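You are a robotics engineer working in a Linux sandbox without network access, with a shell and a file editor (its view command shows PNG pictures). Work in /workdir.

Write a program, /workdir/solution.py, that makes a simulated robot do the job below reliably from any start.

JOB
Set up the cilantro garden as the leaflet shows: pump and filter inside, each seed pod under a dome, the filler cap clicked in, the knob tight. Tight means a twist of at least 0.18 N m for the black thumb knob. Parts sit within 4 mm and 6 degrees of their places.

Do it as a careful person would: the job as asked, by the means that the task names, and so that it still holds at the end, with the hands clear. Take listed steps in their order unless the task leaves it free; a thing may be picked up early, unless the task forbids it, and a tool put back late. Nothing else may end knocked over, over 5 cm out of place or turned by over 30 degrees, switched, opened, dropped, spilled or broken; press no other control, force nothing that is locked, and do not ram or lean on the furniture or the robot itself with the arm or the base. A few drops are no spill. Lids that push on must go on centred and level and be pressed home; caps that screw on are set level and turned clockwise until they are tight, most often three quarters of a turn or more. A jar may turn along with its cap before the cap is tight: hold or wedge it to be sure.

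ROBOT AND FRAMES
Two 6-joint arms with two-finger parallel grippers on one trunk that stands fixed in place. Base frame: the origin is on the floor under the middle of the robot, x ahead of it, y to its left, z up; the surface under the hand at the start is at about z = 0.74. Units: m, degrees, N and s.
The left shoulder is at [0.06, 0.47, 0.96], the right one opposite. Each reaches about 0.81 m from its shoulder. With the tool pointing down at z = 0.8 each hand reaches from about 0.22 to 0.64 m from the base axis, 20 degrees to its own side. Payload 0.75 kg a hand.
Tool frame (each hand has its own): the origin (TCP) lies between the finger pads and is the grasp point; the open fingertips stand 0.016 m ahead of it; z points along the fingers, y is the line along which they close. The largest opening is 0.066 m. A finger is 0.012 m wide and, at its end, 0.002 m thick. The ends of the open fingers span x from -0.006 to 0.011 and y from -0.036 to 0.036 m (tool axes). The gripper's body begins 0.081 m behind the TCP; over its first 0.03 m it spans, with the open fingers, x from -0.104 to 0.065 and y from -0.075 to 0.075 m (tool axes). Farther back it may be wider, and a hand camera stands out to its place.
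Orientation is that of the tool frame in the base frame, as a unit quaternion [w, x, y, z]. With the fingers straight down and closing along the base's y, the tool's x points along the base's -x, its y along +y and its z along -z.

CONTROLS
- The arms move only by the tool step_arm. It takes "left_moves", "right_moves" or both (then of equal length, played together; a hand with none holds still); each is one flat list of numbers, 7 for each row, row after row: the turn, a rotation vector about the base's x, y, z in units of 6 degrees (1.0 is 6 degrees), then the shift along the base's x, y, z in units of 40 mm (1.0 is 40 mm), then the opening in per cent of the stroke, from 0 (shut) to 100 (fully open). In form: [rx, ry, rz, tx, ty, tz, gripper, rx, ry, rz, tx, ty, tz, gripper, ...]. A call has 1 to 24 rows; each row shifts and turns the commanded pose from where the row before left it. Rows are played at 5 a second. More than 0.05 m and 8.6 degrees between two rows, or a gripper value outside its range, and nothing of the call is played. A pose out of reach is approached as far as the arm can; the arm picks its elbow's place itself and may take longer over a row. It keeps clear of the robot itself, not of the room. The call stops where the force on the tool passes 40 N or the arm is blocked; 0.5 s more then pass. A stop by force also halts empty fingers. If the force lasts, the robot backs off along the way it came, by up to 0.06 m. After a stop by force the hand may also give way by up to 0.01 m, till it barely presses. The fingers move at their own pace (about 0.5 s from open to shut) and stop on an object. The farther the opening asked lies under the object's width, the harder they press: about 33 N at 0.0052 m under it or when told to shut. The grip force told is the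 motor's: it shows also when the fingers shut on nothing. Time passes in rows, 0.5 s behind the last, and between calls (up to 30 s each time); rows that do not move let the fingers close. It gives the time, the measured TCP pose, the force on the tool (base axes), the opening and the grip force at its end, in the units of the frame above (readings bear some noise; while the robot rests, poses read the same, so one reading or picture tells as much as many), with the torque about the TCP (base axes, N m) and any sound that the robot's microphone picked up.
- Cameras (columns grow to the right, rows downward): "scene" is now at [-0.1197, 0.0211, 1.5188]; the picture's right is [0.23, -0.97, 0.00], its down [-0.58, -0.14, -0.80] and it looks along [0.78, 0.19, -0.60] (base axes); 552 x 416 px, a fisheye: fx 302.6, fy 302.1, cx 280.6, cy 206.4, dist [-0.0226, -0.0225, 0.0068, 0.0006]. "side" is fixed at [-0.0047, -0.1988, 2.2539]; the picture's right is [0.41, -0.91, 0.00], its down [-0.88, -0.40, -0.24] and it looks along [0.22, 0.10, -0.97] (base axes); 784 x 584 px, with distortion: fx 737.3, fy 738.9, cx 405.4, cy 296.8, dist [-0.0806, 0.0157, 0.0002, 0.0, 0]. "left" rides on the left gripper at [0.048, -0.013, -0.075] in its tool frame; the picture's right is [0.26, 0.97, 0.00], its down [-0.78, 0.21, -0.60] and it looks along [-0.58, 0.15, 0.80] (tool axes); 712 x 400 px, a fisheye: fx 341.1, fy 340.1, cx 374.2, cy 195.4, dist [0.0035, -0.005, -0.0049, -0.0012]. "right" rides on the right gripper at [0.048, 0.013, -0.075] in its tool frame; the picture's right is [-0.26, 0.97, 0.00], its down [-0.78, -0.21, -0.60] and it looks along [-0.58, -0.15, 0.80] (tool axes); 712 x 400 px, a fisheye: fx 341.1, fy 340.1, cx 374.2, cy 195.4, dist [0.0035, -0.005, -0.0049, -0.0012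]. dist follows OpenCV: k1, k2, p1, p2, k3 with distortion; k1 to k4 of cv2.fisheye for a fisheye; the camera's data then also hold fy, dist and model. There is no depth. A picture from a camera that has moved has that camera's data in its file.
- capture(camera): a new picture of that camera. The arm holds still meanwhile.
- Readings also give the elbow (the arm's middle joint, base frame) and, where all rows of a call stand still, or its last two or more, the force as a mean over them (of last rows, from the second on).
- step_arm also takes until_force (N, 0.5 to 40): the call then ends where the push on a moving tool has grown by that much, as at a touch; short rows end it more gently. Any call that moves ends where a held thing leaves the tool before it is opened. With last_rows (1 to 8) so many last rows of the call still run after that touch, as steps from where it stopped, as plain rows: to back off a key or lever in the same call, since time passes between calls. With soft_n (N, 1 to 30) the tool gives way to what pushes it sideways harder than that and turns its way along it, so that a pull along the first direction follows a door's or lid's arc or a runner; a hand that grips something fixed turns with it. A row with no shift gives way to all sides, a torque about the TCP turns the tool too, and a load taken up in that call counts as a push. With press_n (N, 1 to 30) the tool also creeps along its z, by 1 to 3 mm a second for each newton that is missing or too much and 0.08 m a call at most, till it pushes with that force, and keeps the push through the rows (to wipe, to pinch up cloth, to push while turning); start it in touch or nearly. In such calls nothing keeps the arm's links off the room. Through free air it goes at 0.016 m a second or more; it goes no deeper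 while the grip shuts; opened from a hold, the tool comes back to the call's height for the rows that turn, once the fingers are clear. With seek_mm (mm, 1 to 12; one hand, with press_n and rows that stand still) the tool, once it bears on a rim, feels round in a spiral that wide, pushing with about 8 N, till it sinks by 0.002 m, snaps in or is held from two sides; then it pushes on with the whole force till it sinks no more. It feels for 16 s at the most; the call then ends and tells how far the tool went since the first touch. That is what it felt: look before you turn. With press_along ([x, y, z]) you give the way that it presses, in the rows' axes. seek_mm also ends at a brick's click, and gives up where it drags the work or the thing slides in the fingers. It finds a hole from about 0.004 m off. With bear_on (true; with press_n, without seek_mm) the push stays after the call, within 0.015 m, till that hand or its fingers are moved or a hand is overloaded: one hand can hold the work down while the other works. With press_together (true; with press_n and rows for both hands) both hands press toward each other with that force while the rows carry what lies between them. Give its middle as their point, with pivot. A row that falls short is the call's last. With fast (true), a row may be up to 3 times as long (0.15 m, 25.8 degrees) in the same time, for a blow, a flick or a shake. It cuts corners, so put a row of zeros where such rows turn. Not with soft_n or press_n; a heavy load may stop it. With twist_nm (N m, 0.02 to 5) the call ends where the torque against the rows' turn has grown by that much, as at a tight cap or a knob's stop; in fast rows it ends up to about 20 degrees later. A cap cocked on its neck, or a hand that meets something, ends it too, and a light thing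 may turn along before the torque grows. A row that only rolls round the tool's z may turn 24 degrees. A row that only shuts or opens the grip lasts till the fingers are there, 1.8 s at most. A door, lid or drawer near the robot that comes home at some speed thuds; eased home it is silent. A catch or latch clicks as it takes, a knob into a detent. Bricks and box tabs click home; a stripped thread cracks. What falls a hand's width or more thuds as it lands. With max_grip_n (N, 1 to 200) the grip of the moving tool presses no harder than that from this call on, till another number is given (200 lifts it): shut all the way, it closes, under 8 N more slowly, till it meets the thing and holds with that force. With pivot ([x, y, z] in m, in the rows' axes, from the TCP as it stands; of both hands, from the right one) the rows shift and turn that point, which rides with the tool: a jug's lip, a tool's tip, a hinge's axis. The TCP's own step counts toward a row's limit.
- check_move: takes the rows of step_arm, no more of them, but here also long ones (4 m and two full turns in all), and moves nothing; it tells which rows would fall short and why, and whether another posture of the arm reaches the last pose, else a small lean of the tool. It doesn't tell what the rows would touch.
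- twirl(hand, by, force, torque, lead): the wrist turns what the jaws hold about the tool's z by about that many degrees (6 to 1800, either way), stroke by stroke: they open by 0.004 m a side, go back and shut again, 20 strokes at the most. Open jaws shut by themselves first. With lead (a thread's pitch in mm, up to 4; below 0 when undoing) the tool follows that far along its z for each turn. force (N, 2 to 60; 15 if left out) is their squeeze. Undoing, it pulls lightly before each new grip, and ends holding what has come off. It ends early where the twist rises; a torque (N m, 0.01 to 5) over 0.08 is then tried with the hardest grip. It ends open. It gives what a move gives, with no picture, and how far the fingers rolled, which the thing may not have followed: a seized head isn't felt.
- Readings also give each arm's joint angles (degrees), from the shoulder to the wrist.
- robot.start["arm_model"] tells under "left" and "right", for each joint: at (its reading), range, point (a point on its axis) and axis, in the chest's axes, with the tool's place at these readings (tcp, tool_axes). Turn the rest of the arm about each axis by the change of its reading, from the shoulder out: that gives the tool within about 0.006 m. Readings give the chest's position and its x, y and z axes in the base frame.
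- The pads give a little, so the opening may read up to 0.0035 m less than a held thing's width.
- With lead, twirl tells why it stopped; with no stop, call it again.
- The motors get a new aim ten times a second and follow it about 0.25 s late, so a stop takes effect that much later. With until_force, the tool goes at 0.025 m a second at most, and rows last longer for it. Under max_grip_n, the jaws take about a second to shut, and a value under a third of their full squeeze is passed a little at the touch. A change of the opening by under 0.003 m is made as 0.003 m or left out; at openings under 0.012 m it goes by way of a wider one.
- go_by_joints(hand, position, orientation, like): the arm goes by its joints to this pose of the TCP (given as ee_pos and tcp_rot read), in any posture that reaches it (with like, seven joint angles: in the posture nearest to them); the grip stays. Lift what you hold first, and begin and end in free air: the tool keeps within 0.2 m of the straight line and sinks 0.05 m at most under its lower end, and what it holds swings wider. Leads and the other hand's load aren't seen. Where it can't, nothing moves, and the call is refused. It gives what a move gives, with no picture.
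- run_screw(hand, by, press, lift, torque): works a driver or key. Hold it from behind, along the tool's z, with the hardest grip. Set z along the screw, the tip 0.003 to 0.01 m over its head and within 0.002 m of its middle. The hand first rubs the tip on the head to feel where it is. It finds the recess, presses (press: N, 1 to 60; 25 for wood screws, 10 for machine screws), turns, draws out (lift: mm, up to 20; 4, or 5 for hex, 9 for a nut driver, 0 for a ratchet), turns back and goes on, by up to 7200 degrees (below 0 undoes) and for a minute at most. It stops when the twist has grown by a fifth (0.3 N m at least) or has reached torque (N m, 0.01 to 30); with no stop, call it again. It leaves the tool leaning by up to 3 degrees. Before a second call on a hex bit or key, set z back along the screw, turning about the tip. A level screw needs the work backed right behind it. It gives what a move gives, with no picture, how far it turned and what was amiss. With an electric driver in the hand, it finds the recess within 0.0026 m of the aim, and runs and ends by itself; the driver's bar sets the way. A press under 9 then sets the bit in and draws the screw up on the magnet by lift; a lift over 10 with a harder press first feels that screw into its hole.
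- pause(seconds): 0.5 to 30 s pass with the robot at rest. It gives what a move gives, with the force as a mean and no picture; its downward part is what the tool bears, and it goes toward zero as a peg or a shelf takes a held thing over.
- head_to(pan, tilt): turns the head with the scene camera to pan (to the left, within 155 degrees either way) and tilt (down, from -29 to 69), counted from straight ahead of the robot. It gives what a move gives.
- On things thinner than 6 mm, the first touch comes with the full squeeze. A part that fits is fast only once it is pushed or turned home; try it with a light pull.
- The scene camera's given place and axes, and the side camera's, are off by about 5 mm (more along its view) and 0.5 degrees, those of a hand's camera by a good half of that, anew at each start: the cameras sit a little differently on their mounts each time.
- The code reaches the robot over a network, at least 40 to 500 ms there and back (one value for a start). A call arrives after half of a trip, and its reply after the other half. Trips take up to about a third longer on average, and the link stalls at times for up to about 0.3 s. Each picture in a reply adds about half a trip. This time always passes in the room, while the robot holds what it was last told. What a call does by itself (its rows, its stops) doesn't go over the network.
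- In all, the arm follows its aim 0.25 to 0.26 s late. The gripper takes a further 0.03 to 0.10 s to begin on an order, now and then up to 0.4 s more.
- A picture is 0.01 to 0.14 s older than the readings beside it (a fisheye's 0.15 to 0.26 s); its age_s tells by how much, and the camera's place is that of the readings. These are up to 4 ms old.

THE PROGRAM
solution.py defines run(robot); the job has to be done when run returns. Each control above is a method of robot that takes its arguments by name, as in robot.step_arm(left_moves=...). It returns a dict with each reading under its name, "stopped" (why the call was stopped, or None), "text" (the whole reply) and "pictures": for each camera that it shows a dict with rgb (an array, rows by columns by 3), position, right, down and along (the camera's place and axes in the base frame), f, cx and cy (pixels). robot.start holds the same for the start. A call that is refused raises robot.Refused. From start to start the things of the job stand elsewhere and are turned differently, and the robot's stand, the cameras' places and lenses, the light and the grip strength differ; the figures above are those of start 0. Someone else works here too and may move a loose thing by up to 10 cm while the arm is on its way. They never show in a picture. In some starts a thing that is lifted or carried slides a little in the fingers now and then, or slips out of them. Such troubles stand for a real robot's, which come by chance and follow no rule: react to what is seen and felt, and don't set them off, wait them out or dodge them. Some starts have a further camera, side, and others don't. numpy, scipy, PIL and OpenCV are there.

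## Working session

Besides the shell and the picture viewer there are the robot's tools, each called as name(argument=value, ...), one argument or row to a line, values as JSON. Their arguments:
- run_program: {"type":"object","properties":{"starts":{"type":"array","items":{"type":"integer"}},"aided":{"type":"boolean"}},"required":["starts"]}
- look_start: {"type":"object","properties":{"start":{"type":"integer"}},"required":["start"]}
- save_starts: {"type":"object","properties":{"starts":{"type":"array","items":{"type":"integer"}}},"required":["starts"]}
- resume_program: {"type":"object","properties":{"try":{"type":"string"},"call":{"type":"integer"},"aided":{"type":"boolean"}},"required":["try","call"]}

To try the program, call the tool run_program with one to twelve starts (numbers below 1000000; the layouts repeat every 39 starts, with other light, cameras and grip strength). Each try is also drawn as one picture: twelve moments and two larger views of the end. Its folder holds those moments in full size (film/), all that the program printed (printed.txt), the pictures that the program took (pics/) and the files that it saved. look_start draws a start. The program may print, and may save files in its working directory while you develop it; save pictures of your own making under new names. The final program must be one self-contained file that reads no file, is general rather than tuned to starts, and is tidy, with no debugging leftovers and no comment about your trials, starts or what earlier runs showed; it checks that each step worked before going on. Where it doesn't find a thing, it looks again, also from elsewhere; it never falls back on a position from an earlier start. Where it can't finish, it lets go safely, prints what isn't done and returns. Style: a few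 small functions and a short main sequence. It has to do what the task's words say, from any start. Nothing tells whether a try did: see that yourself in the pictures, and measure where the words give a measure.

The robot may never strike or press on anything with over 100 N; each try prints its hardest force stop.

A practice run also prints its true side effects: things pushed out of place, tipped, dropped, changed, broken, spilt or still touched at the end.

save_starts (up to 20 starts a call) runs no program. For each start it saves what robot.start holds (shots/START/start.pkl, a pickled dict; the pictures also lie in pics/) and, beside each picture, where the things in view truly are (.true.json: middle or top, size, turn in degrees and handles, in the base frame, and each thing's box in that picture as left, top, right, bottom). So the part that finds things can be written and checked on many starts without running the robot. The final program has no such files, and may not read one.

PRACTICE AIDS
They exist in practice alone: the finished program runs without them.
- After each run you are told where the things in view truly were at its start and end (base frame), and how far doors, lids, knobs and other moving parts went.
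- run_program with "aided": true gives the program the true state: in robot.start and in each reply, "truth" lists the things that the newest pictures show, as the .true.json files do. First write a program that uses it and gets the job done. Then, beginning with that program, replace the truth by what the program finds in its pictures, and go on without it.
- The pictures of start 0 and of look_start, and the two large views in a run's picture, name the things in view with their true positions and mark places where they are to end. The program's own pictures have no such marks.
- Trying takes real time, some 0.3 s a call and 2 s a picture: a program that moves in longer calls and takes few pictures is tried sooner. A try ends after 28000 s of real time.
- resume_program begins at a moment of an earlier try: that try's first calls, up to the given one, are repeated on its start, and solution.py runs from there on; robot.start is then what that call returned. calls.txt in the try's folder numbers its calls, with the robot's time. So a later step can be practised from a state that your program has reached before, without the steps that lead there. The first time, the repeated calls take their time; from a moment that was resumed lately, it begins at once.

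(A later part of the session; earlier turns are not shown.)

```bash
cd /workdir/dev; cat src/5*
```

```text
# ---------------------------------------------------------------- what is where

CELL, LEAFLET_SLOPE = 0.004, 0.36
FIELD = grid(0.12 + CELL * np.arange(190), CELL * np.arange(-180, 180), [0]).reshape(190, 360, 3)


def cells(points):
    return np.int32(np.clip(np.round((points - FIELD[0, 0])[..., :2] / CELL), 0, np.array(FIELD.shape[:2]) - 1))


class Thing:
    def __init__(self, kind, T):
        self.kind, self.shape, self.pose = kind, kind.shape, T
        self.home = None
        self.sightings = []

    def middle(self):
        return apply(self.pose, self.shape.middle)

    def distance(self, points):
        return self.shape.distance(apply(inv(self.pose), points))


def hidden_by(things):
    def hidden(points, eye):
        out, ways = np.zeros(len(points), bool), unit(eye - points)
        for thing in things:
            low, high = thing.shape.low - 0.001, thing.shape.high + 0.001
            starts, rays = apply(inv(thing.pose), points), ways @ thing.pose[:3, :3] + 1e-9
            first, last = np.sort([(low - starts) / rays, (high - starts) / rays], 0)
            first, last = np.maximum(first.max(1), 0.002), np.minimum(last.min(1), norm(eye - points, axis=1))
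            met = (first < last) & ~out
            if met.any():
                steps = np.linspace(first[met], last[met], 32)[..., None]
                out[met] = (thing.shape.distance(starts[met] + rays[met] * steps) < 0.0005).any(0)
        return out
    return hidden


class Group:
    """Things that move as one, in the frame of the first. Only those of the given kinds show edges."""

    def __init__(self, things, *kinds):
        self.things, self.kinds = [Thing(thing.kind, inv(things[0].pose) @ thing.pose) for thing in things], kinds

    def outline(self, eye):
        edges = []
        for thing in self.things:
            if thing.kind in self.kinds:
                points, ways = thing.shape.outline(apply(inv(thing.pose), eye))
                points, ways = apply(thing.pose, points), ways @ thing.pose[:3, :3].T
                shown = ~hidden_by([other for other in self.things if other is not thing])(points, eye)
                edges.append([points[shown], ways[shown]])
        return np.hstack(edges)


def footprint(points):
    return cv2.fillConvexPoly(np.zeros(FIELD.shape[:2], np.uint8), cv2.convexHull(cells(points)[:, ::-1].copy()), 1)


def flatten(U, T):
    """The pose U, kept at the height and tilt of T."""
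    return pose([*U[:2, 3], T[2, 3]], (0, 0, heading(U @ inv(T)))) @ pose(-T[:3, 3]) @ T


def colour_map(views, colours, z):
    """The share of the views that show each cell of the field, at this height, in one of these colours."""
    field, shown, weight = FIELD + [0, 0, z], 0, 0.3
    for view in views:
        pixels, near = view.project(field), norm(field - view.pose[:3, 3], axis=2) ** -2
        shown = shown + near * view.sample(view.coloured(*colours) * view.unknown, pixels)
        weight = weight + near * view.sample(view.unknown, pixels)
    return np.float32((shown + 0.1) / weight)


def guesses(views, kind, rest, count, level, area):
    """Likely poses of a kind on a level area: where the views show its colour on its footprint and not around it."""
    shape, upright = kind.shape, lean(rest) < 1
    heights = apply(rest, shape.hulls[-1 if kind is GAUGE else 0])[:, 2]
    shown = np.mean([colour_map(views, kind.colours, level + heights.min() + share * np.ptp(heights))
                     for share in (0.1, 0.5, 0.9)], 0) ** 2
    yaws = np.arange(0, 360 / (len(kind.turns) if upright else 1), 16 if len(kind.turns) == ROUND else 6)
    poses = spin(2, yaws) @ pose(-apply(rest, shape.middle) * [1, 1, 0]) @ rest
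    scores, size = [], int(shape.radius / CELL) + 8
    for T in poses:
        foot = np.zeros((2 * size + 1,) * 2, np.uint8)
        for points in shape.hulls:
            cv2.fillConvexPoly(foot, cv2.convexHull(np.int32(8 * (apply(T, points)[:, 1::-1] / CELL + size))), 1, shift=3)
        halo = cv2.dilate(foot, np.ones((9, 9))) - cv2.dilate(foot, np.ones((3, 3)))
        scores.append(cv2.filter2D(shown, -1, foot / foot.sum() - halo / halo.sum()))
    best, turn, out = np.max(scores, 0) * area, np.argmax(scores, 0), []
    flips = [0] if len(yaws) == 1 else [0, 45, 90, 135] if upright and shape.radius < 0.05 else [0, 180]
    while len(out) < count and best.max() > 0.02:
        i, j = np.unravel_index(best.argmax(), best.shape)
        out.append([pose(FIELD[i, j] + [0, 0, level], (0, 0, flip)) @ poses[turn[i, j]] for flip in flips])
        cv2.circle(best, (int(j), int(i)), int(min(shape.radius, 0.04) / CELL), 0, -1)
    return sum(out, [])


def judge(views, kind, T, hidden):
    """Fits a guess in the views that show it best. Gives how well it agrees with them, and its pose."""
    shape, worth = kind.shape, []
    for view in views:
        points = apply(T, shape.skin[::len(shape.skin) // 40])
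        worth.append((view.sample(view.unknown, view.project(points)) > 0).mean() ** 2
                     / norm(points.mean(0) - view.pose[:3, 3]))
    scores, weights = [0], [0.05]
    for rank, k in enumerate(np.argsort(worth)[::-1][:4]):
        if worth[k] > 0.1 and (rank < 2 or max(scores) > 0.1):
            view, reach = views[k], 0.008 + shape.radius / 20
            span = [reach, reach, 0, 0, 0, (0 if len(kind.turns) == ROUND and lean(T) < 1 else 0.7 / shape.radius)]
            U, share, _ = view.fit(shape, T, [0.004, 0.004, 0.002, 0.5, 0.5, 4], span if rank == 0 else None, hidden,
                                   pose(apply(T, shape.middle)))
            scores.append(share * view.match(kind, U, view.unknown))
            weights.append(worth[k])
            T = flatten(U, T) if rank == 0 else T
    return np.average(scores, weights=weights), T


class Head:
    """The scene camera, with the error of its given pose."""

    def __init__(self):
        self.errors, self.doubt = np.zeros(6), np.array([0.005] * 3 + [0.5] * 3)

    def camera(self, given, errors=None):
        return given @ twist(self.errors if errors is None else errors)


class Shot:
    """Where a camera was for one picture, and how that place changes with each error of its arm or head."""

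    def __init__(self, rig, reading):
        self.rig, self.reading = rig, reading
        self.rates = np.transpose([untwist(rig.camera(reading, rig.errors + nudge) @ inv(self.camera())) / nudge.sum()
                                   for nudge in np.diag(rig.doubt) / 100])

    def camera(self):
        return self.rig.camera(self.reading)


class World:
    def __init__(self, robot):
        self.robot, self.head = robot, Head()
        self.arms = [Arm(robot, side) for side in SIGN]
        self.things, self.gone, self.bare = [], [], FIELD[..., 0] < 0
        self.plate, self.tight = Thing(PLATE, pose((0, 0, 0.78))), False
        DBG("world", self)

    def of(self, kind):
        return [thing for thing in self.things if thing.kind is kind]

    def lacks(self, kind):
        return len(self.of(kind)) < len(kind.homes)

    def take(self, thing):
        self.things.remove(thing)
        self.forget(thing)
        thing.home = None
        return thing

    def forget(self, thing):
        """Parts a thing that moves from its sightings. They still tell about the arms."""
        self.gone.append(Thing(thing.kind, thing.pose))
        self.gone[-1].sightings, thing.sightings = thing.sightings, []

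    def garden(self):
        return [thing for thing in self.things if thing.kind is TANK or thing.home is not None]

    def move_garden(self, move):
        for thing in self.garden():
            self.forget(thing)
            thing.pose = move @ thing.pose

    def hidden(self, *but):
        return hidden_by([thing for thing in self.things if thing not in but] + [self.plate])

    def picture(self, arm=None):
        """A view from the hand of an arm, or else from the head."""
        name = arm.side if arm else "scene"
        if arm:
            arm.note(self.robot.pause(seconds=0.5))
        view = View(self.robot.capture(camera=name)["pictures"][name])
        view.shot = Shot(arm, arm.q) if arm else Shot(self.head, view.pose)
        if arm:
            view.pose = arm.mount
            for corners in both_fingers(FINGER, arm.gap) + both_fingers(KNUCKLE, arm.gap):
                view.cover(corners)
        view.pose = view.shot.camera()
        for other in () if arm else self.arms:
            view.cover(apply(other.hand(), hand_points(other.gap)))
        view.bare = view.free
        for holder in [arm] if arm else self.arms:
            if holder.load:
                load = view.silhouette(holder.load.shape, holder.hand() @ holder.held)
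                view.free = view.free * (1 - cv2.dilate(load, np.ones((9, 9) if arm else (3, 3))))
        DBG("view", view)
        return view

    def chart(self, views):
        """Maps the table: its outline, and the part of it that is not taken up by anything but known things."""
        self.mark_known(views, self.things)
        self.bare |= colour_map(views, ("wood", "tan"), TABLE) > 0.6
        wood = np.uint8(self.bare)
        for thing in self.things:
            wood |= footprint(apply(thing.pose, thing.shape.points))
        wood = cv2.morphologyEx(cv2.morphologyEx(wood, cv2.MORPH_CLOSE, np.ones((5, 5))), cv2.MORPH_OPEN, np.ones((7, 7)))
        outline = max(cv2.findContours(wood, cv2.RETR_EXTERNAL, cv2.CHAIN_APPROX_SIMPLE)[0], key=cv2.contourArea)
        self.table = cv2.erode(cv2.fillConvexPoly(0 * wood, cv2.convexHull(outline), 1), np.ones((5, 5)))
        self.wood = cv2.morphologyEx(cv2.fillPoly(0 * wood, [outline], 1), cv2.MORPH_CLOSE, np.ones((21, 21)),
                                     borderValue=0)
        wall = FIELD[..., 1] < FIELD[self.wood > 0, 1].min()
        leaflet = (self.wood == 0) & (FIELD[..., 0] > 0.58) & (FIELD[..., 1] < 0.3)
        self.room = CELL * (cv2.distanceTransform(np.uint8(~wall & ~leaflet), cv2.DIST_L2, 5) - 1)

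    def clearance(self, points, *but, slack=0.0):
        """How far each set of points stays from the table, the wall, the leaflet, the robot and the things."""
        height = points[..., 2] - TABLE
        i, j = np.moveaxis(cells(points - height[..., None] * [LEAFLET_SLOPE, 0, 0]), -1, 0)
        out = np.minimum(height, self.room[i, j] - 0.005 + slack)
        for thing in self.things + [self.plate]:
            if thing not in but:
                near = norm(points - thing.middle(), axis=-1) < thing.shape.radius + 0.04
                out[near] = np.minimum(out[near], thing.distance(points[near]))
        return out.min(-1)

    def mark_known(self, views, things):
        for view in views:
            view.unknown = view.free * (1 - view.silhouette(PLATE.shape, self.plate.pose))
            for thing in things:
                own = cv2.dilate(view.coloured(*thing.kind.colours), np.ones((5, 5)))
                view.unknown *= 1 - own * cv2.dilate(view.silhouette(thing.shape, thing.pose), np.ones((3, 3)))

    def align(self, view):
        """Turns a hand's view till all known things lie on their edges."""
        points, ways = np.hstack([view.edges(thing.shape, thing.pose, self.hidden(thing)) for thing in self.things])
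        for span, fine in ((7, 3), (1.5, 1.5)) if len(points) > 60 else ():
            view.pose = view.pose @ inv(twist(view.search(points, ways, view.pose, [0] * 3 + [span] * 3, fine)))

    def survey(self, views):
        """Finds all things and the arms' errors from a view of the head and views of the hands."""
        self.find(views[:1])
        for view in views:
            if view is not views[0]:
                view.pose = view.shot.camera()
                self.align(view)
            self.sight(view, [0.008, 0.008, 0, 0, 0, 0])
            self.adjust()
        for _ in range(2):
            self.things, self.bare = [], FIELD[..., 0] < 0
            for view in views:
                view.pose = view.shot.camera()
            self.find(views)
            for view in views:
                self.sight(view)
            self.adjust()
        self.chart(views)

    def is_free(self, thing):
        skin = apply(thing.pose, thing.shape.skin[::20])
        return all(other.distance(skin).min() > -0.002 and (other.kind in (TANK, DECK) and other in self.garden() or norm(
            (other.middle() - thing.middle())[:2]) > 0.02) for other in self.things)

    def find(self, views):
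        """Looks for the things that are not known yet, in those parts of the views that known things leave free."""
        self.chart(views)
        for kinds in KINDS * 2:
            wanted, count = [kind for kind in kinds if self.lacks(kind)], 2 * sum(len(kind.homes) for kind in kinds) + 1
            self.mark_known(views if wanted else (), self.things)
            found = [(*judge(views, kind, T, self.hidden()), kind)
                     for kind in wanted for T in guesses(views, kind, kind.rests[0], count, TABLE, self.table)]
            for score, T, kind in sorted(found, key=lambda f: -f[0]):
                if score > 0.1 and self.lacks(kind) and self.is_free(Thing(kind, T)):
                    self.things.append(Thing(kind, T))
                    DBG('found', self.things[-1], score)

    def find_stray(self, views, kind, least):
        """Adds the best seen unknown thing of a kind, however it lies on the table or the garden. Tells if there is one."""
        self.chart(views)
        floors = [(TABLE, self.table)] + [
            (thing.pose[2, 3] + (0.013 if thing.kind is TANK else 0.0077), footprint(apply(thing.pose, thing.shape.points)))
            for thing in self.garden() if thing.kind in (TANK, DECK)][-1:]
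        found = []
        for rest, floor in itertools.product(kind.rests, floors):
            for T in guesses(views, kind, rest, 3, *floor):
                score, T = judge(views, kind, T, self.hidden())
                found.append((score * (1 if rest is kind.rests[0] else 0.9), Thing(kind, T)))
        for score, thing in sorted(found, key=lambda f: -f[0]):
            if score > least and self.is_free(thing):
                self.things.append(thing)
                DBG('found', thing, score)
                return True
        return False

    def sight(self, view, span=None):
        """Notes where this view shows the known things."""
        for thing in self.things:
            near = norm(thing.middle() - view.pose[:3, 3]) < 0.55 or view.shot.rig is self.head
            if near and (thing.home is None or thing.kind is DECK):
                U, share, H = view.fit(thing.shape, thing.pose, [0.006] * 3 + [1.5] * 2 + [3], span, self.hidden(thing))
                if share > 0.45:
                    spread = inv(H + np.diag([1e3] * 3 + [1e-3] * 3)) + np.diag([0.0007 ** 2] * 3 + [0.3 ** 2] * 3)
                    thing.sightings.append((view.shot, inv(view.pose) @ U, inv(spread)))

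    def adjust(self):
        """Finds the errors of arms and cameras, and the places of the things, that best agree with all sightings."""
        rigs, marks = self.arms + [self.head], [thing for thing in self.things + self.gone if thing.sightings]
        first = dict(zip(rigs, np.cumsum([0] + [len(rig.errors) for rig in rigs])))
        prior = np.r_[(*(rig.doubt for rig in rigs), np.tile([0.05, 0.05, 10], len(marks)))] ** -2.0
        fixed = len(prior) - 3 * len(marks)
        for softness in (100, 20, 8):
            A, b = np.diag(prior), -prior * np.r_[(*(rig.errors for rig in rigs), np.zeros(3 * len(marks)))]
            cameras = {shot: shot.camera() for shot in {s[0] for thing in marks for s in thing.sightings}}
            for k, thing in enumerate(marks):
                for shot, seen, W in thing.sightings:
                    U = cameras[shot] @ seen
                    miss = np.r_[(U - thing.pose)[:3, 3], untwist(U @ thing.pose.T * np.pad(np.ones((3, 3)), (0, 1)))[3:]]
                    J = np.c_[shot.rates, -np.eye(6)[:, [0, 1, 5]]]
                    J[:3, :-3] += np.cross(np.radians(shot.rates[3:].T), U[:3, 3]).T
                    columns = np.r_[first[shot.rig] + np.arange(len(shot.rig.errors)), fixed + 3 * k + np.arange(3)]
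                    weighted = J.T @ W / (1 + miss @ W @ miss / softness)
                    A[np.ix_(columns, columns)] += weighted @ J
                    b[columns] -= weighted @ miss
            step = np.linalg.solve(A, b)
            for rig in rigs:
                rig.errors = rig.errors + step[first[rig]:][:len(rig.errors)]
            for thing, (x, y, yaw) in zip(marks, step[fixed:].reshape(-1, 3)):
                thing.pose = pose(thing.pose[:3, 3] + [x, y, 0], (0, 0, yaw)) @ pose(-thing.pose[:3, 3]) @ thing.pose
        for thing in self.things:
            if thing.home is not None and thing.kind is not DECK:
                thing.pose = self.of(thing.kind.on)[0].pose @ thing.home
```

```bash
cd /workdir/dev; cat src/6*
```

```text
# ---------------------------------------------------------------- planning

LEANS = np.arange(-130, 131, 10)
SLACK, RELEASE, HOVER, ABOVE = 0.012, 0.006, 0.05, 0.014
NO_WAY = 1e3
PITCH, TWIST, WRIST_FRICTION = 0.0008, 0.18, 0.1


class Trouble(Exception):
    """A step did not work. It may name the thing that has to be looked at again."""

    def __init__(self, message, thing=None):
        super().__init__(message)
        self.thing = thing


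def strain(arm, poses):
    """What it costs an arm to hold its tool at these poses: little, unless a joint is near its end."""
    q = arm.joints(poses)
    margin = np.minimum(q - LOWEST, HIGHEST - q).min(-1)
    return np.where(margin > 3, np.maximum(0, 1 - margin / 25) ** 2 * 3, NO_WAY)


def effort(world, arm, poses, gap, *but):
    """What it costs to grip or let go at each of these tool poses."""
    cost = strain(arm, poses) + strain(arm, raised(poses, 0.04)) / 3 + ((180 - lean(poses)) / 30) ** 2
    fine = (cost < NO_WAY / 3) & (lean(poses) > 112)
    points = hand_points(gap)
    clear = world.clearance(carried(poses[fine], np.vstack([points, points[::3] - [0, 0, 0.03]])), *but)
    cost[fine] += np.where(clear > 0.001, np.maximum(0, 1 - clear / 0.007) ** 2 * 3, NO_WAY)
    return np.where(fine, cost, NO_WAY)


def best_grasp(world, thing, goal, arms=None, at_home=False):
    """The cheapest way to carry a thing to a pose: its cost, the arm, the tool in the thing's frame and the width."""
    kind, best = thing.kind, (NO_WAY, None, None, None)
    for arm, (grip, width) in itertools.product(arms or world.arms, kind.grips):
        tools = kind.turns[:, None] @ grip @ spin(1, 180 - LEANS) @ inv(PAD)
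        if strain(arm, thing.pose @ tools).min() < NO_WAY:
            pick = effort(world, arm, thing.pose @ tools, min(OPEN, width + SLACK))
            place = effort(world, arm, goal @ tools, width + RELEASE, thing).min(0)
            if at_home:
                place[LEANS != 0 if kind is KNOB else tools[0, :, 2, 0] < -0.55] = NO_WAY
            if kind is LAMP and at_home:
                place += strain(arm, raised(goal, 0.02) @ kind.entries[0][0][0] @ tools[0]).clip(0, 8)
            cost = pick + place + 40 * np.abs(grip[:3, 3] - kind.shape.middle) @ [1, 1, 1 if kind is POST else 4]
            k = np.unravel_index(cost.argmin(), cost.shape)
            if cost[k] < best[0]:
                best = cost[k], arm, tools[k], width
    return best


def free_spots(world, arm, thing, rest, near, taken=()):
    """Poses on the table where an arm could leave a thing at this rest, the best first."""
    free = world.wood * (FIELD[..., 0] >= 0.22)
    for points in [apply(t.pose, t.shape.points) for t in world.things if t is not thing] + list(taken):
        free *= 1 - footprint(points)
    room, shape = cv2.distanceTransform(free, cv2.DIST_L2, 5) * CELL, thing.shape
    reach = norm((FIELD - shoulder(arm.side))[..., :2], axis=2)
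    worth = 5 * np.minimum(room, shape.radius + 0.045) - norm((FIELD - near)[..., :2], axis=2) - 5 * np.maximum(0, reach - 0.52)
    worth[room < min(shape.radius, 0.04) + 0.012] = -9
    rest = pose(-apply(rest, shape.middle) * [1, 1, 0]) @ rest
    while worth.max() > -9:
        i, j = np.unravel_index(worth.argmax(), worth.shape)
        cv2.circle(worth, (int(j), int(i)), 10, -9, -1)
        for yaw in [0] if len(thing.kind.turns) == ROUND and lean(rest) < 1 else range(0, 360, 45):
            T = pose(FIELD[i, j] + [0, 0, TABLE], (0, 0, yaw)) @ rest
            if room[tuple(cells(apply(T, shape.points)).T)].min() > 0.012:
                yield T


# ---------------------------------------------------------------- moving and looking

def check_grip(arm):
    if arm.load and arm.gap < arm.width - 0.008:
        thing, arm.load = arm.load, None
        thing.pose = arm.hand() @ arm.held
        raise Trouble(f"the {thing.kind.name} slipped out of the fingers", thing)


def lifted(arm, T, level):
    """The pose T, raised as near to this level as the arm can."""
    poses = np.array([raised(T, height) for height in np.linspace(0, max(0, level - T[2, 3]), 12)])
    return poses[np.cumprod(strain(arm, poses[1:]) < NO_WAY).sum()]


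def route(world, arm, start, end):
    """The joint places of a way that goes up, across as low and as directly as is clear, and down."""
    points, ways = hand_points(max(arm.gap, arm.opening / 100 * OPEN))[::2], []
    if arm.load:
        points = np.vstack([points, apply(arm.held, arm.load.shape.points[::3])])
    wanted = 0.008 if np.abs(arm.joints(end) - arm.joints(start)).max() < 8 else 0.022
    for rise, bow in sorted(grid(np.arange(0, 0.25, 0.02), (0, 0.06, 0.12)), key=sum):
        a, b = (lifted(arm, T, min(start[2, 3], end[2, 3]) + rise) for T in (start, end))
        way = arm.curved(a, b, bow)
        q = np.linspace([arm.joints(a)] + way[:-1], way, 4)[1:].reshape(-1, 6)
        beyond = max(0, (LOWEST - q).max(), (q - HIGHEST).max())
        clear = world.clearance(carried(arm.hand(q), points), slack=wanted - 0.002).min() - 0.002 * beyond
        ways.append((clear - (rise + bow) / 50, a, way, b))
        if clear > wanted:
            break
    DBG("route", rise, bow, clear, beyond)
    _, a, way, b = ways[-1] if clear > wanted else max(ways, key=lambda w: w[0])
    up, down_ = (arm.straight(U, V, 0.035) if abs((U - V)[2, 3]) > 0.002 else [] for U, V in ((start, a), (b, end)))
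    return up + way + down_


def travel(world, arm, T):
    """Takes the tool and its load to a pose, clear of everything between."""
    for other in world.arms:
        if other is not arm and not other.parked:
            park(world, other)
    arm.parked = False
    stopped = arm.play(route(world, arm, arm.hand(), T))
    check_grip(arm)
    if stopped:
        raise Trouble(f"the {arm.side} arm was stopped on its way: {stopped}")


def park(world, arm):
    arm.parked, arm.opening = True, arm.opening if arm.load else 100
    travel(world, arm, down((0.25, 0.42 * SIGN[arm.side], 1.1)))
    arm.parked = True


def look(world, arm):
    """Takes a picture with the hand, and learns from all known things in it."""
    view = world.picture(arm)
    world.sight(view)
    world.adjust()
    view.pose = view.shot.camera()
    return view


def locate(world, view, thing, loose=False):
    """Where this view shows a thing that should stand at its known place, or None. If loose, it may also lean."""
    doubt = [0.004, 0.004, 0.003, 3, 3, 4] if loose else [0.003, 0.003, 0.001, 0.4, 0.4, 2]
    turn = 0.2 / thing.shape.radius * (len(thing.kind.turns) < ROUND or lean(thing.pose) > 20)
    spans = [None, [0.008, 0.008, 0, 0, 0, turn]] + [[0.005, 0.005, 0, 4, 4, 0]] * (loose and thing.kind is LAMP)
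    fits = [view.fit(thing.shape, thing.pose, doubt, span, world.hidden(thing), pose(thing.middle())) for span in spans]
    T, share, _ = max(fits, key=lambda fit: fit[1] + 0.03 * (fit is fits[0]))
    DBG("locate", view, thing, T, share)
    return T if share > (0.25 if thing.kind is DOME else 0.52 if loose else 0.4) else None


def sight(world, view, thing):
    seen = locate(world, view, thing)
    if seen is None:
        raise Trouble(f"the {thing.kind.name} is not where it was", thing)
    return seen


def check_hold(world, arm, view):
    """Measures how the load lies in the fingers. It may have slid down in them."""
    view.free, free = view.bare, view.free
    hand, shape, hidden = arm.hand(), arm.load.shape, world.hidden()
    fits = [(view.fit(shape, raised(hand @ arm.held, -slid), [0.0015, 0.0007, 0.002, 1, 2, 1], None, hidden, hand @ PAD), odds)
            for slid, odds in ((0, 0), (0.004, 0.02), (0.008, 0.04))]
    fits.append((view.fit(shape, hand @ arm.held, [0.003, 0.0007, 0.003, 2, 5, 2], [0.007, 0, 0.007, 0, 10, 0], hidden,
                          hand @ PAD), 0.1))
    (T, share, _), _ = max(fits, key=lambda fit: fit[0][1] - fit[1] + view.match(arm.load.kind, fit[0][0], view.free) / 2)
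    DBG("hold", view, arm.load, T, share, hand @ arm.held)
    view.free = free
    if share > 0.3:
        arm.held = inv(hand) @ T


# ---------------------------------------------------------------- handling

def grasp(world, thing, arm, tool, width):
    """Looks at a thing from near and shuts the fingers on it. Gives the pose at which it was seen."""
    arm.opening = 100
    travel(world, arm, backed(thing.pose @ tool, HOVER))
    seen = sight(world, look(world, arm), thing)
    arm.opening = min(100, 100 * (width + SLACK) / OPEN)
    arm.line(backed(seen @ tool, 0.03))
    arm.settle(backed(seen @ tool, 0.03), 0.002, 1)
    arm.line(backed(seen @ tool, 0.002), pace=0.012)
    arm.settle(seen @ tool, 0.0013)
    arm.spread(0, max_grip_n=thing.kind.squeeze)
    DBG("grip", arm, thing, seen @ tool)
    if not width - 0.005 < arm.gap < width + 0.003:
        arm.spread(width + SLACK)
        arm.line(backed(arm.hand(), HOVER))
        raise Trouble(f"the fingers missed the {thing.kind.name}", thing)
    return seen


def pick(world, thing, arm, tool, width):
    seen = grasp(world, thing, arm, tool, width)
    held = inv(arm.hand()) @ seen
    held[1, 3] = inv(tool)[1, 3]
    arm.load, arm.held, arm.width = world.take(thing), held, width
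    arm.line(raised(arm.hand(), 0.03), pace=0.015)
    check_grip(arm)


def best_turn(world, arm, goal, heights):
    """Of the poses at which the load looks the same as at goal, the one that the arm reaches best."""
    goals = goal @ arm.load.kind.turns
    tools = goals @ inv(arm.held)
    cost = effort(world, arm, raised(tools, heights[0]), arm.width + RELEASE) + strain(arm, raised(tools, heights[1]))
    return arm.load.kind.turns[np.argmin(cost + np.abs(arm.joints(tools) - arm.q)[:, 5] / 300)]


def release(arm, width):
    arm.spread(width + RELEASE)
    start = arm.hand(arm.meant)
    arm.line(backed(start, 0.02), backed(start, HOVER), pace=0.015)
    arm.spread(OPEN)


def let_go(world, arm):
    thing, arm.load = arm.load, None
    thing.pose = arm.hand() @ arm.held
    world.things.append(thing)
    release(arm, arm.width)
    return thing


def set_down(world, arm, goal):
    goal = goal @ best_turn(world, arm, goal, (0, 0.03))
    travel(world, arm, raised(goal, 0.02) @ inv(arm.held))
    check_hold(world, arm, look(world, arm))
    arm.line(raised(goal, 0.008) @ inv(arm.held))
    arm.settle(raised(goal, 0.008) @ inv(arm.held), 0.002)
    arm.line(raised(goal, -0.001) @ inv(arm.held), pace=0.004)
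    arm.settle(raised(goal, -0.001) @ inv(arm.held), 0.002, 1)
    thing = let_go(world, arm)
    thing.pose = flatten(thing.pose, goal)
    look(world, arm)


def put_aside(world, thing, near, taken=(), then=None):
    """Moves a thing to a free spot; with then, if it can, to one from which it can be carried on to that pose."""
    start, plans = thing.pose, []
    arms = [arm for arm in world.arms if best_grasp(world, thing, start, [arm])[0] < NO_WAY]
    for rest in thing.kind.rests[:2]:
        for arm in arms:
            for spot in itertools.islice(free_spots(world, arm, thing, rest, near, taken), 60):
                cost, *how = best_grasp(world, thing, spot, [arm])
                if cost < NO_WAY:
                    thing.pose = spot
                    onward = 0 if then is None else best_grasp(world, thing, then, at_home=True)[0]
                    thing.pose = start
                    plans.append((cost + onward + 5 * norm((spot[:3, 3] - near)[:2]), how, spot))
                if sum(plan[0] < NO_WAY and plan[1][0] is arm for plan in plans) > 5:
                    break
        if plans:
            _, how, spot = min(plans, key=lambda plan: plan[0])
            DBG("aside", thing.kind.name, start, spot, how[0].side)
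            pick(world, thing, *how)
            return set_down(world, how[0], spot)
    raise Trouble(f"there is no way to move the {thing.kind.name}", thing)


def unload(world, arm):
    """Puts the load down where there is room, near to where it came from."""
    kind = arm.load.kind
    spots = [[SHELF @ spin(2, yaw) for yaw in (90, -90)]] * (kind is DECK) + [
        itertools.islice(free_spots(world, arm, arm.load, rest, arm.load.middle()), 300) for rest in kind.rests]
    for spot in itertools.chain(*spots):
        if effort(world, arm, raised(spot, 0.008) @ kind.turns @ inv(arm.held), arm.width + RELEASE).min() < NO_WAY:
            return set_down(world, arm, spot)
    raise Trouble(f"there is no place to put the {kind.name} down")


def enter(world, arm, goal, steps):
    """Takes the load through the steps of an entry, and tells whether it got in."""
    turns = arm.load.kind.turns
    dipped = goal @ turns @ steps[1][0] @ inv(turns)
    crowded = np.maximum(0, 0.003 - world.clearance(carried(dipped, arm.load.shape.points)[:, :, None])).mean(1)
    turn = turns[np.argmin(effort(world, arm, dipped @ inv(arm.held), arm.width) + 2e4 * crowded)]
    way = [(goal @ turn @ T @ inv(arm.held @ turn), (goal @ turn)[:3, :3] @ force) for T, force in steps]
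    first, last = way[0][0], way[-1][0]
    if arm.push is None:
        arm.line(raised(first, max(0, (arm.hand() - first)[2, 3] - 0.004)), first, pace=0.012)
        arm.settle(first, 0.001)
        DBG("over", arm, goal, first)
    arm.work(*way[arm.push is None:])
    DBG("in", arm, goal, last)
    return ((last - arm.hand()) @ arm.held)[:3, 3] @ unit(way[-1][1]) < 0.0035


def lower(world, arm, goal):
    """Takes the load down into its seat at goal, and tells whether it got there."""
    kind = arm.load.kind

    def tool(height):
        return raised(goal, height) @ inv(arm.held)

    def above(height):
        return (inv(goal) @ arm.hand() @ arm.held)[2, 3] - height
    if not kind.entries:
        arm.line(tool(kind.depth + 0.004))
        arm.settle(tool(kind.depth + 0.004), 0.0013)
        DBG("over", arm, goal, tool(kind.depth + 0.004))
    if not all(enter(world, arm, goal, steps) for steps in kind.entries):
        return False
    while above(kind.drop) > 0.025:
        height = above(0.02)
        if arm.work((tool(height), (0, 0, 0)), pace=0.007) or above(height) > 0.01:
            return False
    arm.work((tool(kind.drop), (0, 0, 0)), *[(tool(kind.drop), (0, 0, -kind.push))] * 2, pace=0.007)
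    DBG("in", arm, goal, tool(kind.drop))
    return -0.006 < above(kind.drop) < kind.leeway


def around(point, reach):
    """Hides all that lies farther than reach from a point."""
    return lambda points, _: norm(points - point, axis=1) > reach


def peek(world, arm, view, start, marks):
    """Takes the load from the pose start to where it hides least of the points marks. Gives the view from there."""
    points = np.vstack([hand_points(arm.gap), apply(arm.held, arm.load.shape.points)])
    shifts = grid((-0.035, 0, 0.035), (-0.09, -0.065, -0.04, 0, 0.04, 0.065, 0.09), (0, -0.03))
    tools = np.array([start @ pose(shift) @ inv(arm.held) for shift in shifts])
    cost = 3 * norm(shifts, axis=1) + strain(arm, tools) / 10 + NO_WAY * (world.clearance(carried(tools, points)) < 0.009)
    for k, T in enumerate(tools):
        view.pose = T @ arm.mount
        cost[k] += 2 * norm(marks.mean(0) - view.pose[:3, 3]) - 1.5 * np.mean(view.sample(view.free, view.project(marks)))
    DBG("peek", shifts[cost.argmin()], "%.2f" % cost.min())
    travel(world, arm, tools[cost.argmin()])
    return look(world, arm)


def sight_stud(world, view):
    """How far the top of the post is off its known place in this view."""
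    post = world.of(POST)[0]
    top = post.pose @ pose((0, 0, 0.166))
    parts = Group([post] + [lamp for lamp in world.of(LAMP) if lamp.home is not None], POST, LAMP)
    T, share, _ = view.fit(parts, post.pose, [0.004, 0.004, 0.0015, 2, 2, 2], [0.009, 0.009, 0, 0, 0, 0],
                           around(top[:3, 3], 0.038), top)
    DBG("locate", view, post, T, share)
    if share < 0.4:
        raise Trouble("the top of the post is not where it was", post)
    return (T @ inv(post.pose) @ top - top)[:3, 3]


def sight_home(world, arm, base, home):
    """Measures how the load lies in the fingers and where its home is. Gives that pose."""
    kind, view = arm.load.kind, look(world, arm)
    check_hold(world, arm, view)
    if kind in (DECK, LAMP, KNOB):
        under = world.of(TANK if kind is DECK else POST)[0]
        marks = under.shape.points[under.shape.points[:, 2] > under.shape.high[2] - 0.035]
        view = peek(world, arm, view, raised(base.pose @ home, kind.depth + ABOVE), apply(under.pose, marks))
        check_hold(world, arm, view)
    return (pose(sight_stud(world, view)) @ base.pose if kind in (LAMP, KNOB) else sight(world, view, base)) @ home


def insert(world, arm, base, home):
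    """Brings the load over its home on the base, and into it. Each further try aims a little to another side."""
    kind = arm.load.kind
    home = home @ best_turn(world, arm, base.pose @ home, (kind.drop, kind.depth + ABOVE))
    travel(world, arm, raised(base.pose @ home, kind.depth + ABOVE) @ inv(arm.held))
    for x, y in ((0, 0), (0, 0), (0, 1.3), (0, -1.3), (1.3, 0), (-1.3, 0)):
        goal = sight_home(world, arm, base, home) @ pose((x / 1000, y / 1000, 0))
        if kind in (DECK, LAMP, KNOB):
            travel(world, arm, raised(goal, kind.depth + ABOVE) @ inv(arm.held))
        if kind is KNOB:
            arm.anchor()
        if lower(world, arm, goal):
            if not kind.drop:
                arm.work((arm.hand(), (0, 0, -1)))
            return
        arm.line(raised(goal, kind.depth + ABOVE) @ inv(arm.held), pace=0.012)
        check_grip(arm)
    raise Trouble(f"the {kind.name} did not go in")


def regrip(arm, height):
    """Opens the fingers, rolls the wrist back and takes the knob again, with the tool at this height."""
    arm.shift((0, 0, 0.003))
    arm.spread(0.062)
    arm.roll(-145 - arm.q[5], 20)
    for _ in range(5):
        miss = height - arm.hand()[2, 3]
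        if abs(miss) > 0.0013:
            arm.shift((0, 0, miss), 3)
    arm.spread(0)
    arm.shift((0, 0, -0.003))


def run_down(arm, height, way):
    """Turns the knob stroke by stroke till it resists or is lost. The tool sinks from this height by way at most."""
    turned, arm.push = 0, None
    for _ in range(14):
        before = arm.q[5]
        stopped = arm.roll(150 - before, 7, twist_nm=0.15)
        turned += arm.q[5] - before
        DBG("turn", "%.0f" % turned, arm.hand(), "gap %.1f tz %.2f" % (arm.gap * 1e3, arm.torque()), arm.force)
        if stopped or arm.gap < 0.022:
            return
        regrip(arm, height - min(way, PITCH * turned / 360))
    arm.shift((0, 0, 0.003))


def tighten(world):
    """Takes the knob anew, squarely, and turns it on in small steps till the wrist feels more than the twist asked."""
    knob = world.of(KNOB)[0]
    _, arm, tool, width = best_grasp(world, knob, knob.pose, at_home=True)
    if arm is None:
        raise Trouble("the knob is out of reach")
    tool = spin(2, arm.joints(knob.pose @ tool)[5] + 60) @ tool @ pose((-0.0025, 0, 0))
    travel(world, arm, backed(knob.pose @ tool, HOVER))
    arm.anchor()
    seen, most = grasp(world, knob, arm, tool, width), 0
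    arm.shift((0, 0, -0.004))
    for _ in range(12):
        if most < TWIST + WRIST_FRICTION + 0.07:
            arm.roll(2.9, 3)
            most = max(most, arm.torque())
            DBG("fine", "%.0f" % arm.q[5], arm.hand(), "gap %.1f tz %.2f" % (arm.gap * 1e3, arm.torque()), arm.force)
    world.tight = most > TWIST + WRIST_FRICTION + 0.025
    if most < WRIST_FRICTION + 0.08:
        run_down(arm, (seen @ tool)[2, 3], 0.001)
    else:
        arm.roll(-1.5, 3)
    arm.shift((0, 0, 0.004))
    release(arm, width)
    if not world.tight:
        raise Trouble("the knob is not tight yet")


def press(arm, thing, force):
    """Presses on the top of a thing with the shut fingers."""
    top = apply(thing.pose, (0, 0, thing.shape.high[2]))
    T = pose(top - (arm.hand() @ TIP)[:3, 3]) @ arm.hand()
    arm.spread(0)
    arm.line(raised(T, 0.008))
    arm.settle(raised(T, 0.008), 0.0015)
    arm.work((T, (0, 0, -2)), *[(T, (0, 0, -force))] * 2, (T, (0, 0, -1)))
    DBG("press", arm.clicked, diff(arm.hand(), T))
    arm.line(backed(T, 0.045))
    arm.spread(OPEN)


def check_seat(world, arm, thing, base):
    """Looks whether a thing sits at its home. If it is seen to lie otherwise, it counts as loose again."""
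    askew = None
    for k in range(3):
        view = look(world, arm)
        seen, under = locate(world, view, thing, loose=True), locate(world, view, base, loose=base.kind in (POST, LAMP))
        if seen is not None:
            miss, askew = inv((base.pose if under is None else under) @ thing.home) @ seen, seen
            DBG("seat", thing.kind.name, mm(miss), "%.1f" % (1e3 * norm(apply(miss, thing.shape.middle) - thing.shape.middle)))
            if norm(apply(miss, thing.shape.middle) - thing.shape.middle) < 0.005 and lean(miss) < 8:
                return
        arm.line(lifted(arm, arm.hand(), arm.hand()[2, 3] + 0.015) @ pose((0.015, 0.02 * (-1) ** k * (k + 1), 0)))
    if askew is None:
        raise Trouble(f"the {thing.kind.name} is not seen in its place", thing)
    thing.pose, thing.home = askew, None
    raise Trouble(f"the {thing.kind.name} does not sit right")


def choose(world, kind, goal):
    """The loose thing of a kind that is to go to goal, and its grasp. One that lies near there already goes first."""
    for _ in range(3):
        loose = [thing for thing in world.of(kind) if thing.home is None]
        near = [thing for thing in loose if norm((thing.pose - goal)[:2, 3]) < 0.04]
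        plans = [(best_grasp(world, thing, goal, at_home=True), thing) for thing in near or loose]
        if not plans:
            raise Trouble(f"a {kind.name} is missing")
        plan, thing = min(plans, key=lambda p: p[0][0])
        DBG("plan", thing, plan)
        if plan[0] < NO_WAY:
            return thing, *plan[1:]
        put_aside(world, thing, goal[:3, 3], then=goal)
    raise Trouble(f"the {kind.name} can't be brought to its place", thing)


def install(world, kind, home):
    base = world.of(kind.on)[0]
    thing, arm, tool, width = choose(world, kind, base.pose @ raised(home, kind.drop))
    pick(world, thing, arm, tool, width)
    arm.clicked = False
    insert(world, arm, base, home)
    if kind is KNOB:
        run_down(arm, (arm.hand() @ arm.held)[2, 3] + 0.0205, 0.0045)
    let_go(world, arm)
    thing.pose, thing.home = base.pose @ home, home
    if kind is CAP and not arm.clicked:
        press(arm, thing, 30)
    if kind is not KNOB:
        check_seat(world, arm, thing, base)
```

```bash
cd /workdir/dev; cat src/7* src/8*
```

```text
# ---------------------------------------------------------------- bringing the tank within reach

BENCH = 0.315 + 0.03j
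SHELF = pose((0.115, 0.0, 0.833))
PINCHES = [(complex(x, y), 0) for x in (-0.1, -0.055, 0.055, 0.1) for y in (-0.0571, 0.0571)] + [
    (-0.0571j, 0), (-0.1463, 90), (0.1463, 90)]


def track_garden(world):
    """Finds the tank with all that is on it again, from the head. Gives that view."""
    for arm in world.arms:
        if not arm.parked:
            park(world, arm)
    view, tank = world.picture(), world.of(TANK)[0]
    garden, hidden, fits = Group([tank] + [t for t in world.garden() if t is not tank], TANK, DECK), hidden_by([world.plate]), []
    for x, y, yaw in grid((0, -0.07, 0.07), (0, -0.07, 0.07), (0, -14, 14, -28, 28)):
        T = pose(tank.pose[:3, 3] + [x, y, 0], (0, 0, yaw)) @ pose(-tank.pose[:3, 3]) @ tank.pose
        fits.append(view.fit(garden, T, [0.04, 0.04, 0.001, 0.1, 0.1, 8], [0.04, 0.04, 0, 0, 0, 8], hidden))
    T, share, _ = max(fits, key=lambda fit: fit[1])
    DBG("locate", view, tank, T, share)
    if share < 0.3:
        raise Trouble("the tank is lost")
    world.move_garden(flatten(T, tank.pose) @ inv(tank.pose))
    return view


def slide(place, turn, pinch, shift):
    """The tank's place and turn (complex numbers) after a point of it is pulled along a straight line."""
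    lever = pinch * turn
    before = np.angle(lever * np.conj(shift))
    after = 2 * np.arctan(np.tan(before / 2) * np.exp(-np.abs(shift * lever) / (np.abs(lever) ** 2 + 0.09 ** 2)))
    swing = np.exp(1j * (after - before))
    return place + lever + shift - lever * swing, turn * swing


def tank_pose(place, turn):
    return pose((place.real, place.imag, TABLE), (0, 0, np.angle(turn, deg=True)))


def off_bench(place, turn):
    socket = np.abs(place + 0.044j * turn - complex(*shoulder("left")[:2]))
    return np.abs(place - BENCH) + 0.12 * np.abs(turn.real) + 2 * np.maximum(0, socket - 0.54)


def reachable(*points):
    spans = [np.abs(np.array(np.broadcast_arrays(*points)) - complex(*shoulder(side)[:2])) for side in SIGN]
    return np.any([span.max(0) < 0.585 for span in spans], 0) & (points[-1].real > 0.25)


def pulls(world, tank):
    """Plans of two pulls that bring the tank to the bench, the best first.

    Gives for each the first pinch, the tank's poses in the first pull and in both, and the things in the way."""
    start = complex(*tank.pose[:2, 3]), complex(*tank.pose[:2, 0])
    spots, span = np.array([p for p, _ in PINCHES]), np.arange(-0.3, 0.301, 0.015)
    k, shift = (x.ravel() for x in np.meshgrid(np.arange(len(spots)), (span[:, None] + 1j * span).ravel()))
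    held = start[0] + spots[k] * start[1]
    k, shift = (x[reachable(held, held + shift) & (np.abs(shift) > 0.01)] for x in (k, shift))
    place, turn = (x[:, None] for x in slide(*start, spots[k], shift))
    held, goal = place + spots * turn, BENCH + spots * 1j * np.sign(turn.imag)
    second = np.where(reachable(held, goal) & (off_bench(place, turn) > 0.012), goal - held, 0)
    cost = (8 * np.maximum(0.01, off_bench(*slide(place, turn, spots, second))) + off_bench(place, turn) / 2
            + np.abs(shift)[:, None] + np.abs(second) + 0.1 * (second != 0))
    i, j = np.unravel_index(np.argsort(cost, None)[:4000], cost.shape)
    shares = np.linspace(0, 1, 9)
    places, turns = np.concatenate([slide(*start, spots[k[i], None], shift[i, None] * shares),
                                    slide(place[i], turn[i], spots[j, None], second[i, j, None] * shares)], 2)
    others = [thing for thing in world.things if thing not in world.garden() and thing.pose[2, 3] < 0.8]
    gaps = []
    for thing in others:
        rim = apply(thing.pose, thing.shape.points[::len(thing.shape.points) // 16]) @ [1, 1j, 0]
        local = (rim - places[..., None]) / turns[..., None]
        gaps.append(np.maximum(np.abs(local.real) - 0.152, np.abs(local.imag) - 0.06).min(2))
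    gaps = np.array(gaps)
    blocked = gaps[..., 1:].min(2) < np.clip(gaps[..., 0] - 0.002, 0.012, 0.025)
    corners = places[..., None] + turns[..., None] * (grid((-0.152, 0, 0.152), (-0.06, 0.06)) @ [1, 1j])
    room = world.room[tuple(np.moveaxis(cells(np.stack([corners.real, corners.imag, 0 * corners.real], -1)), -1, 0))].min(2)
    fine = (room.min(1) > min(0.02, room[0, 0] - 0.004)) & (corners.real.min((1, 2)) > 0.215)
    cost = cost[i, j] + np.array([0.1 + 2 * thing.shape.radius for thing in others]) @ blocked + 5 * ~fine
    for n in np.argsort(cost)[:300]:
        poses = [tank_pose(*state) for state in zip(places[n], turns[n])]
        yield PINCHES[k[i[n]]], poses[:9], poses, [thing for thing, hit in zip(others, blocked[:, n]) if hit]


def best_pinch(world, tank, pinch, poses, blockers):
    """The arm and the tool's pose in the tank's frame for a pull, or None."""
    grips = pose((pinch[0].real, pinch[0].imag, 0.043)) @ spin(2, pinch[1] + np.array([0, 180]))
    tools = (grips[:, None] @ spin(1, 180 + np.array([-20, -10, 0, 10, 20])) @ inv(PAD)).reshape(-1, 4, 4)
    path = np.array(poses)[::2, None] @ tools
    costs = np.array([effort(world, arm, path, 0.024, tank, *blockers).sum(0)
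                      + NO_WAY * (np.abs(np.diff(arm.joints(path), axis=0)).max((0, 2)) > 90) for arm in world.arms])
    side, k = np.unravel_index(costs.argmin(), costs.shape)
    return (world.arms[side], tools[k]) if costs.min() < NO_WAY else None


def pull(world, tank, arm, tool, poses):
    arm.opening = 100
    travel(world, arm, backed(tank.pose @ tool, 0.07))
    seen = locate(world, look(world, arm), tank)
    if seen is None:
        return
    arm.opening = 100 * 0.026 / OPEN
    arm.line(backed(seen @ tool, 0.045))
    arm.settle(backed(seen @ tool, 0.045), 0.003, 1)
    arm.line(seen @ tool, pace=0.012)
    arm.settle(seen @ tool, 0.002, 2)
    arm.spread(0, max_grip_n=200)
    arm.line(*(T @ tool for T in poses[1:]), pace=0.012)
    lag = (poses[-1] @ tool - arm.hand())[:3, 3] * [1, 1, 0]
    DBG("pull", arm, poses[-1] @ tool)
    arm.shift(lag, 3)
    arm.shift(-0.8 * lag, 2)
    world.move_garden(poses[-1] @ inv(tank.pose))
    arm.spread(0.026)
    arm.line(backed(arm.hand(), 0.06), pace=0.015)


def bring_tank(world):
    """Pulls the tank to where both hands reach all of it. The deck waits on the robot's base meanwhile."""
    for _ in range(24):
        tank, deck = world.of(TANK)[0], world.of(DECK)[0]
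        if off_bench(complex(*tank.pose[:2, 3]), complex(*tank.pose[:2, 0])) < 0.025:
            return
        if deck.pose[2, 3] < 0.8:
            spot = SHELF @ spin(2, 90 * np.sign(deck.pose[1, 0]))
            plan = best_grasp(world, deck, raised(spot, 0.008))
            DBG("plan", deck, plan)
            pick(world, deck, *plan[1:])
            set_down(world, plan[1], spot)
        for pinch, poses, swept, blockers in pulls(world, tank):
            how = best_pinch(world, tank, pinch, poses, blockers)
            if how and all(best_grasp(world, thing, thing.pose)[0] < NO_WAY for thing in blockers):
                break
        else:
            raise Trouble("there is no way to pull the tank near")
        DBG("pulls", pinch, swept, blockers, how)
        if blockers:
            side = -1 if blockers[0].kind in (BASKET, POD, DOME) else 1
            taken = [apply(T, TANK.shape.points * [1.12, 1.3, 1]) for T in swept]
            put_aside(world, blockers[0], (0.4, 0.35 * side, 0), taken)
        else:
            pull(world, tank, *how, poses)
            track_garden(world)
    raise Trouble("the tank does not come near")


# ---------------------------------------------------------------- the job

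OUTLOOKS = [(0.27, 0.38, 0.97, 0, -20), (0.42, 0.38, 0.97, 0, -5), (0.42, 0.2, 0.97, 0, 0), (0.27, 0.2, 0.97, 10, -20),
            (0.33, 0.05, 0.95, 55, 0), (0.4, 0.1, 0.93, -10, 25), (0.4, 0.1, 0.96, -55, 0)]
PLACES = [(0.4, 0.1, TABLE), (0.35, -0.35, TABLE), (0.35, 0.4, TABLE), (0.58, -0.2, TABLE), (0.58, 0.3, TABLE)]


def survey(world):
    for arm in world.arms:
        arm.play(arm.curved(arm.hand(), down((0.25, 0.42 * SIGN[arm.side], 1.1))))
    world.robot.head_to(pan=0, tilt=55)
    views = [world.picture()]
    for arm in world.arms:
        sign = SIGN[arm.side]
        for x, y, z, yaw, pitch in OUTLOOKS:
            T = down((x, sign * y, z), sign * (np.degrees(np.arctan2(y - 0.47, x - 0.06)) + yaw), pitch)
            arm.play(arm.curved(arm.hand(), T))
            views.append(world.picture(arm))
        arm.play(arm.curved(arm.hand(), down((0.25, 0.42 * sign, 1.1))))
    world.survey(views)


def look_around(world, place):
    """Views of the nearer hand from above, around a place."""
    arm = min(world.arms, key=lambda a: norm(place - shoulder(a.side)))
    views, way = [], (place - shoulder(arm.side))[:2]
    yaw = np.degrees(np.arctan2(way[1], way[0]))
    for turn, reach in ((0, 0.07), (-50, 0), (50, 0)):
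        x, y = shoulder(arm.side)[:2] + unit(way) * np.clip(norm(way) + reach, 0.25, 0.52)
        T = down((x, y, 0.95), yaw + turn, np.clip(200 * (norm(way) + reach - 0.52), 0, 30))
        T = raised(T, 0.07 * (world.clearance(apply(T, hand_points(OPEN))) < 0.03))
        if strain(arm, T) < NO_WAY:
            arm.opening = 100
            travel(world, arm, T)
            views.append(world.picture(arm))
    return views


def search(world, views):
    """Looks for all that is missing in these views, and then from place after place."""
    for place in [None] + PLACES:
        wanted = [kind for kind in [TANK] + STEPS if world.lacks(kind)]
        if wanted and place:
            views += look_around(world, np.array(place))
        for kind in wanted:
            while world.lacks(kind) and world.find_stray(views, kind, 0.1 if place is PLACES[-1] else 0.2):
                pass
    for view in views:
        world.sight(view)
    world.adjust()
    DBG("map", world)


def recover(world, thing):
    """Frees the hands and maps anew what may have moved, above all this thing."""
    views = [track_garden(world)]
    for arm in world.arms:
        if arm.load:
            unload(world, arm)
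    if thing and thing.kind is not TANK:
        views += look_around(world, thing.middle())
        if thing in world.things and (thing.home is None or world.find_stray(views, thing.kind, 0.3)):
            for other in world.garden():
                if other is not thing and other.kind.on is thing.kind:
                    world.take(other)
            world.take(thing)
    search(world, views)


def jobs(world):
    """The kinds and homes that are still to be done, in the leaflet's order."""
    return [(kind, home) for kind in STEPS for home in kind.homes if not any(thing.home is home for thing in world.things)]


def assemble(world):
    troubles = []
    for _ in range(60):
        try:
            if troubles:
                recover(world, troubles[-1].thing)
            DBG("step", world, jobs(world)[0][0].name if jobs(world) else "tighten")
            if not jobs(world):
                return tighten(world)
            if world.of(DECK) and world.of(DECK)[0].home is None:
                bring_tank(world)
            install(world, *jobs(world)[0])
            troubles = []
        except Trouble as trouble:
            print("Trouble:", trouble)
            troubles.append(trouble)
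            if len(troubles) > 6:
                raise


def withdraw(world):
    """Lays down what the hands hold and takes them clear."""
    for arm in world.arms:
        try:
            if arm.load:
                unload(world, arm)
            if not arm.parked:
                park(world, arm)
        except (Trouble, world.robot.Refused) as trouble:
            print(f"The {arm.side} hand is not clear:", trouble)


def main(robot):
    world = World(robot)
    try:
        survey(world)
        DBG("step", world, "surveyed")
        search(world, [])
        assemble(world)
    except (Trouble, robot.Refused) as trouble:
        print("Stopped:", trouble)
    withdraw(world)
    left = [kind.name for kind, _ in jobs(world)] + ["tightening the knob"] * (not world.tight)
    print("Not done: " + ", ".join(left) if left else "The garden is set up.")
```

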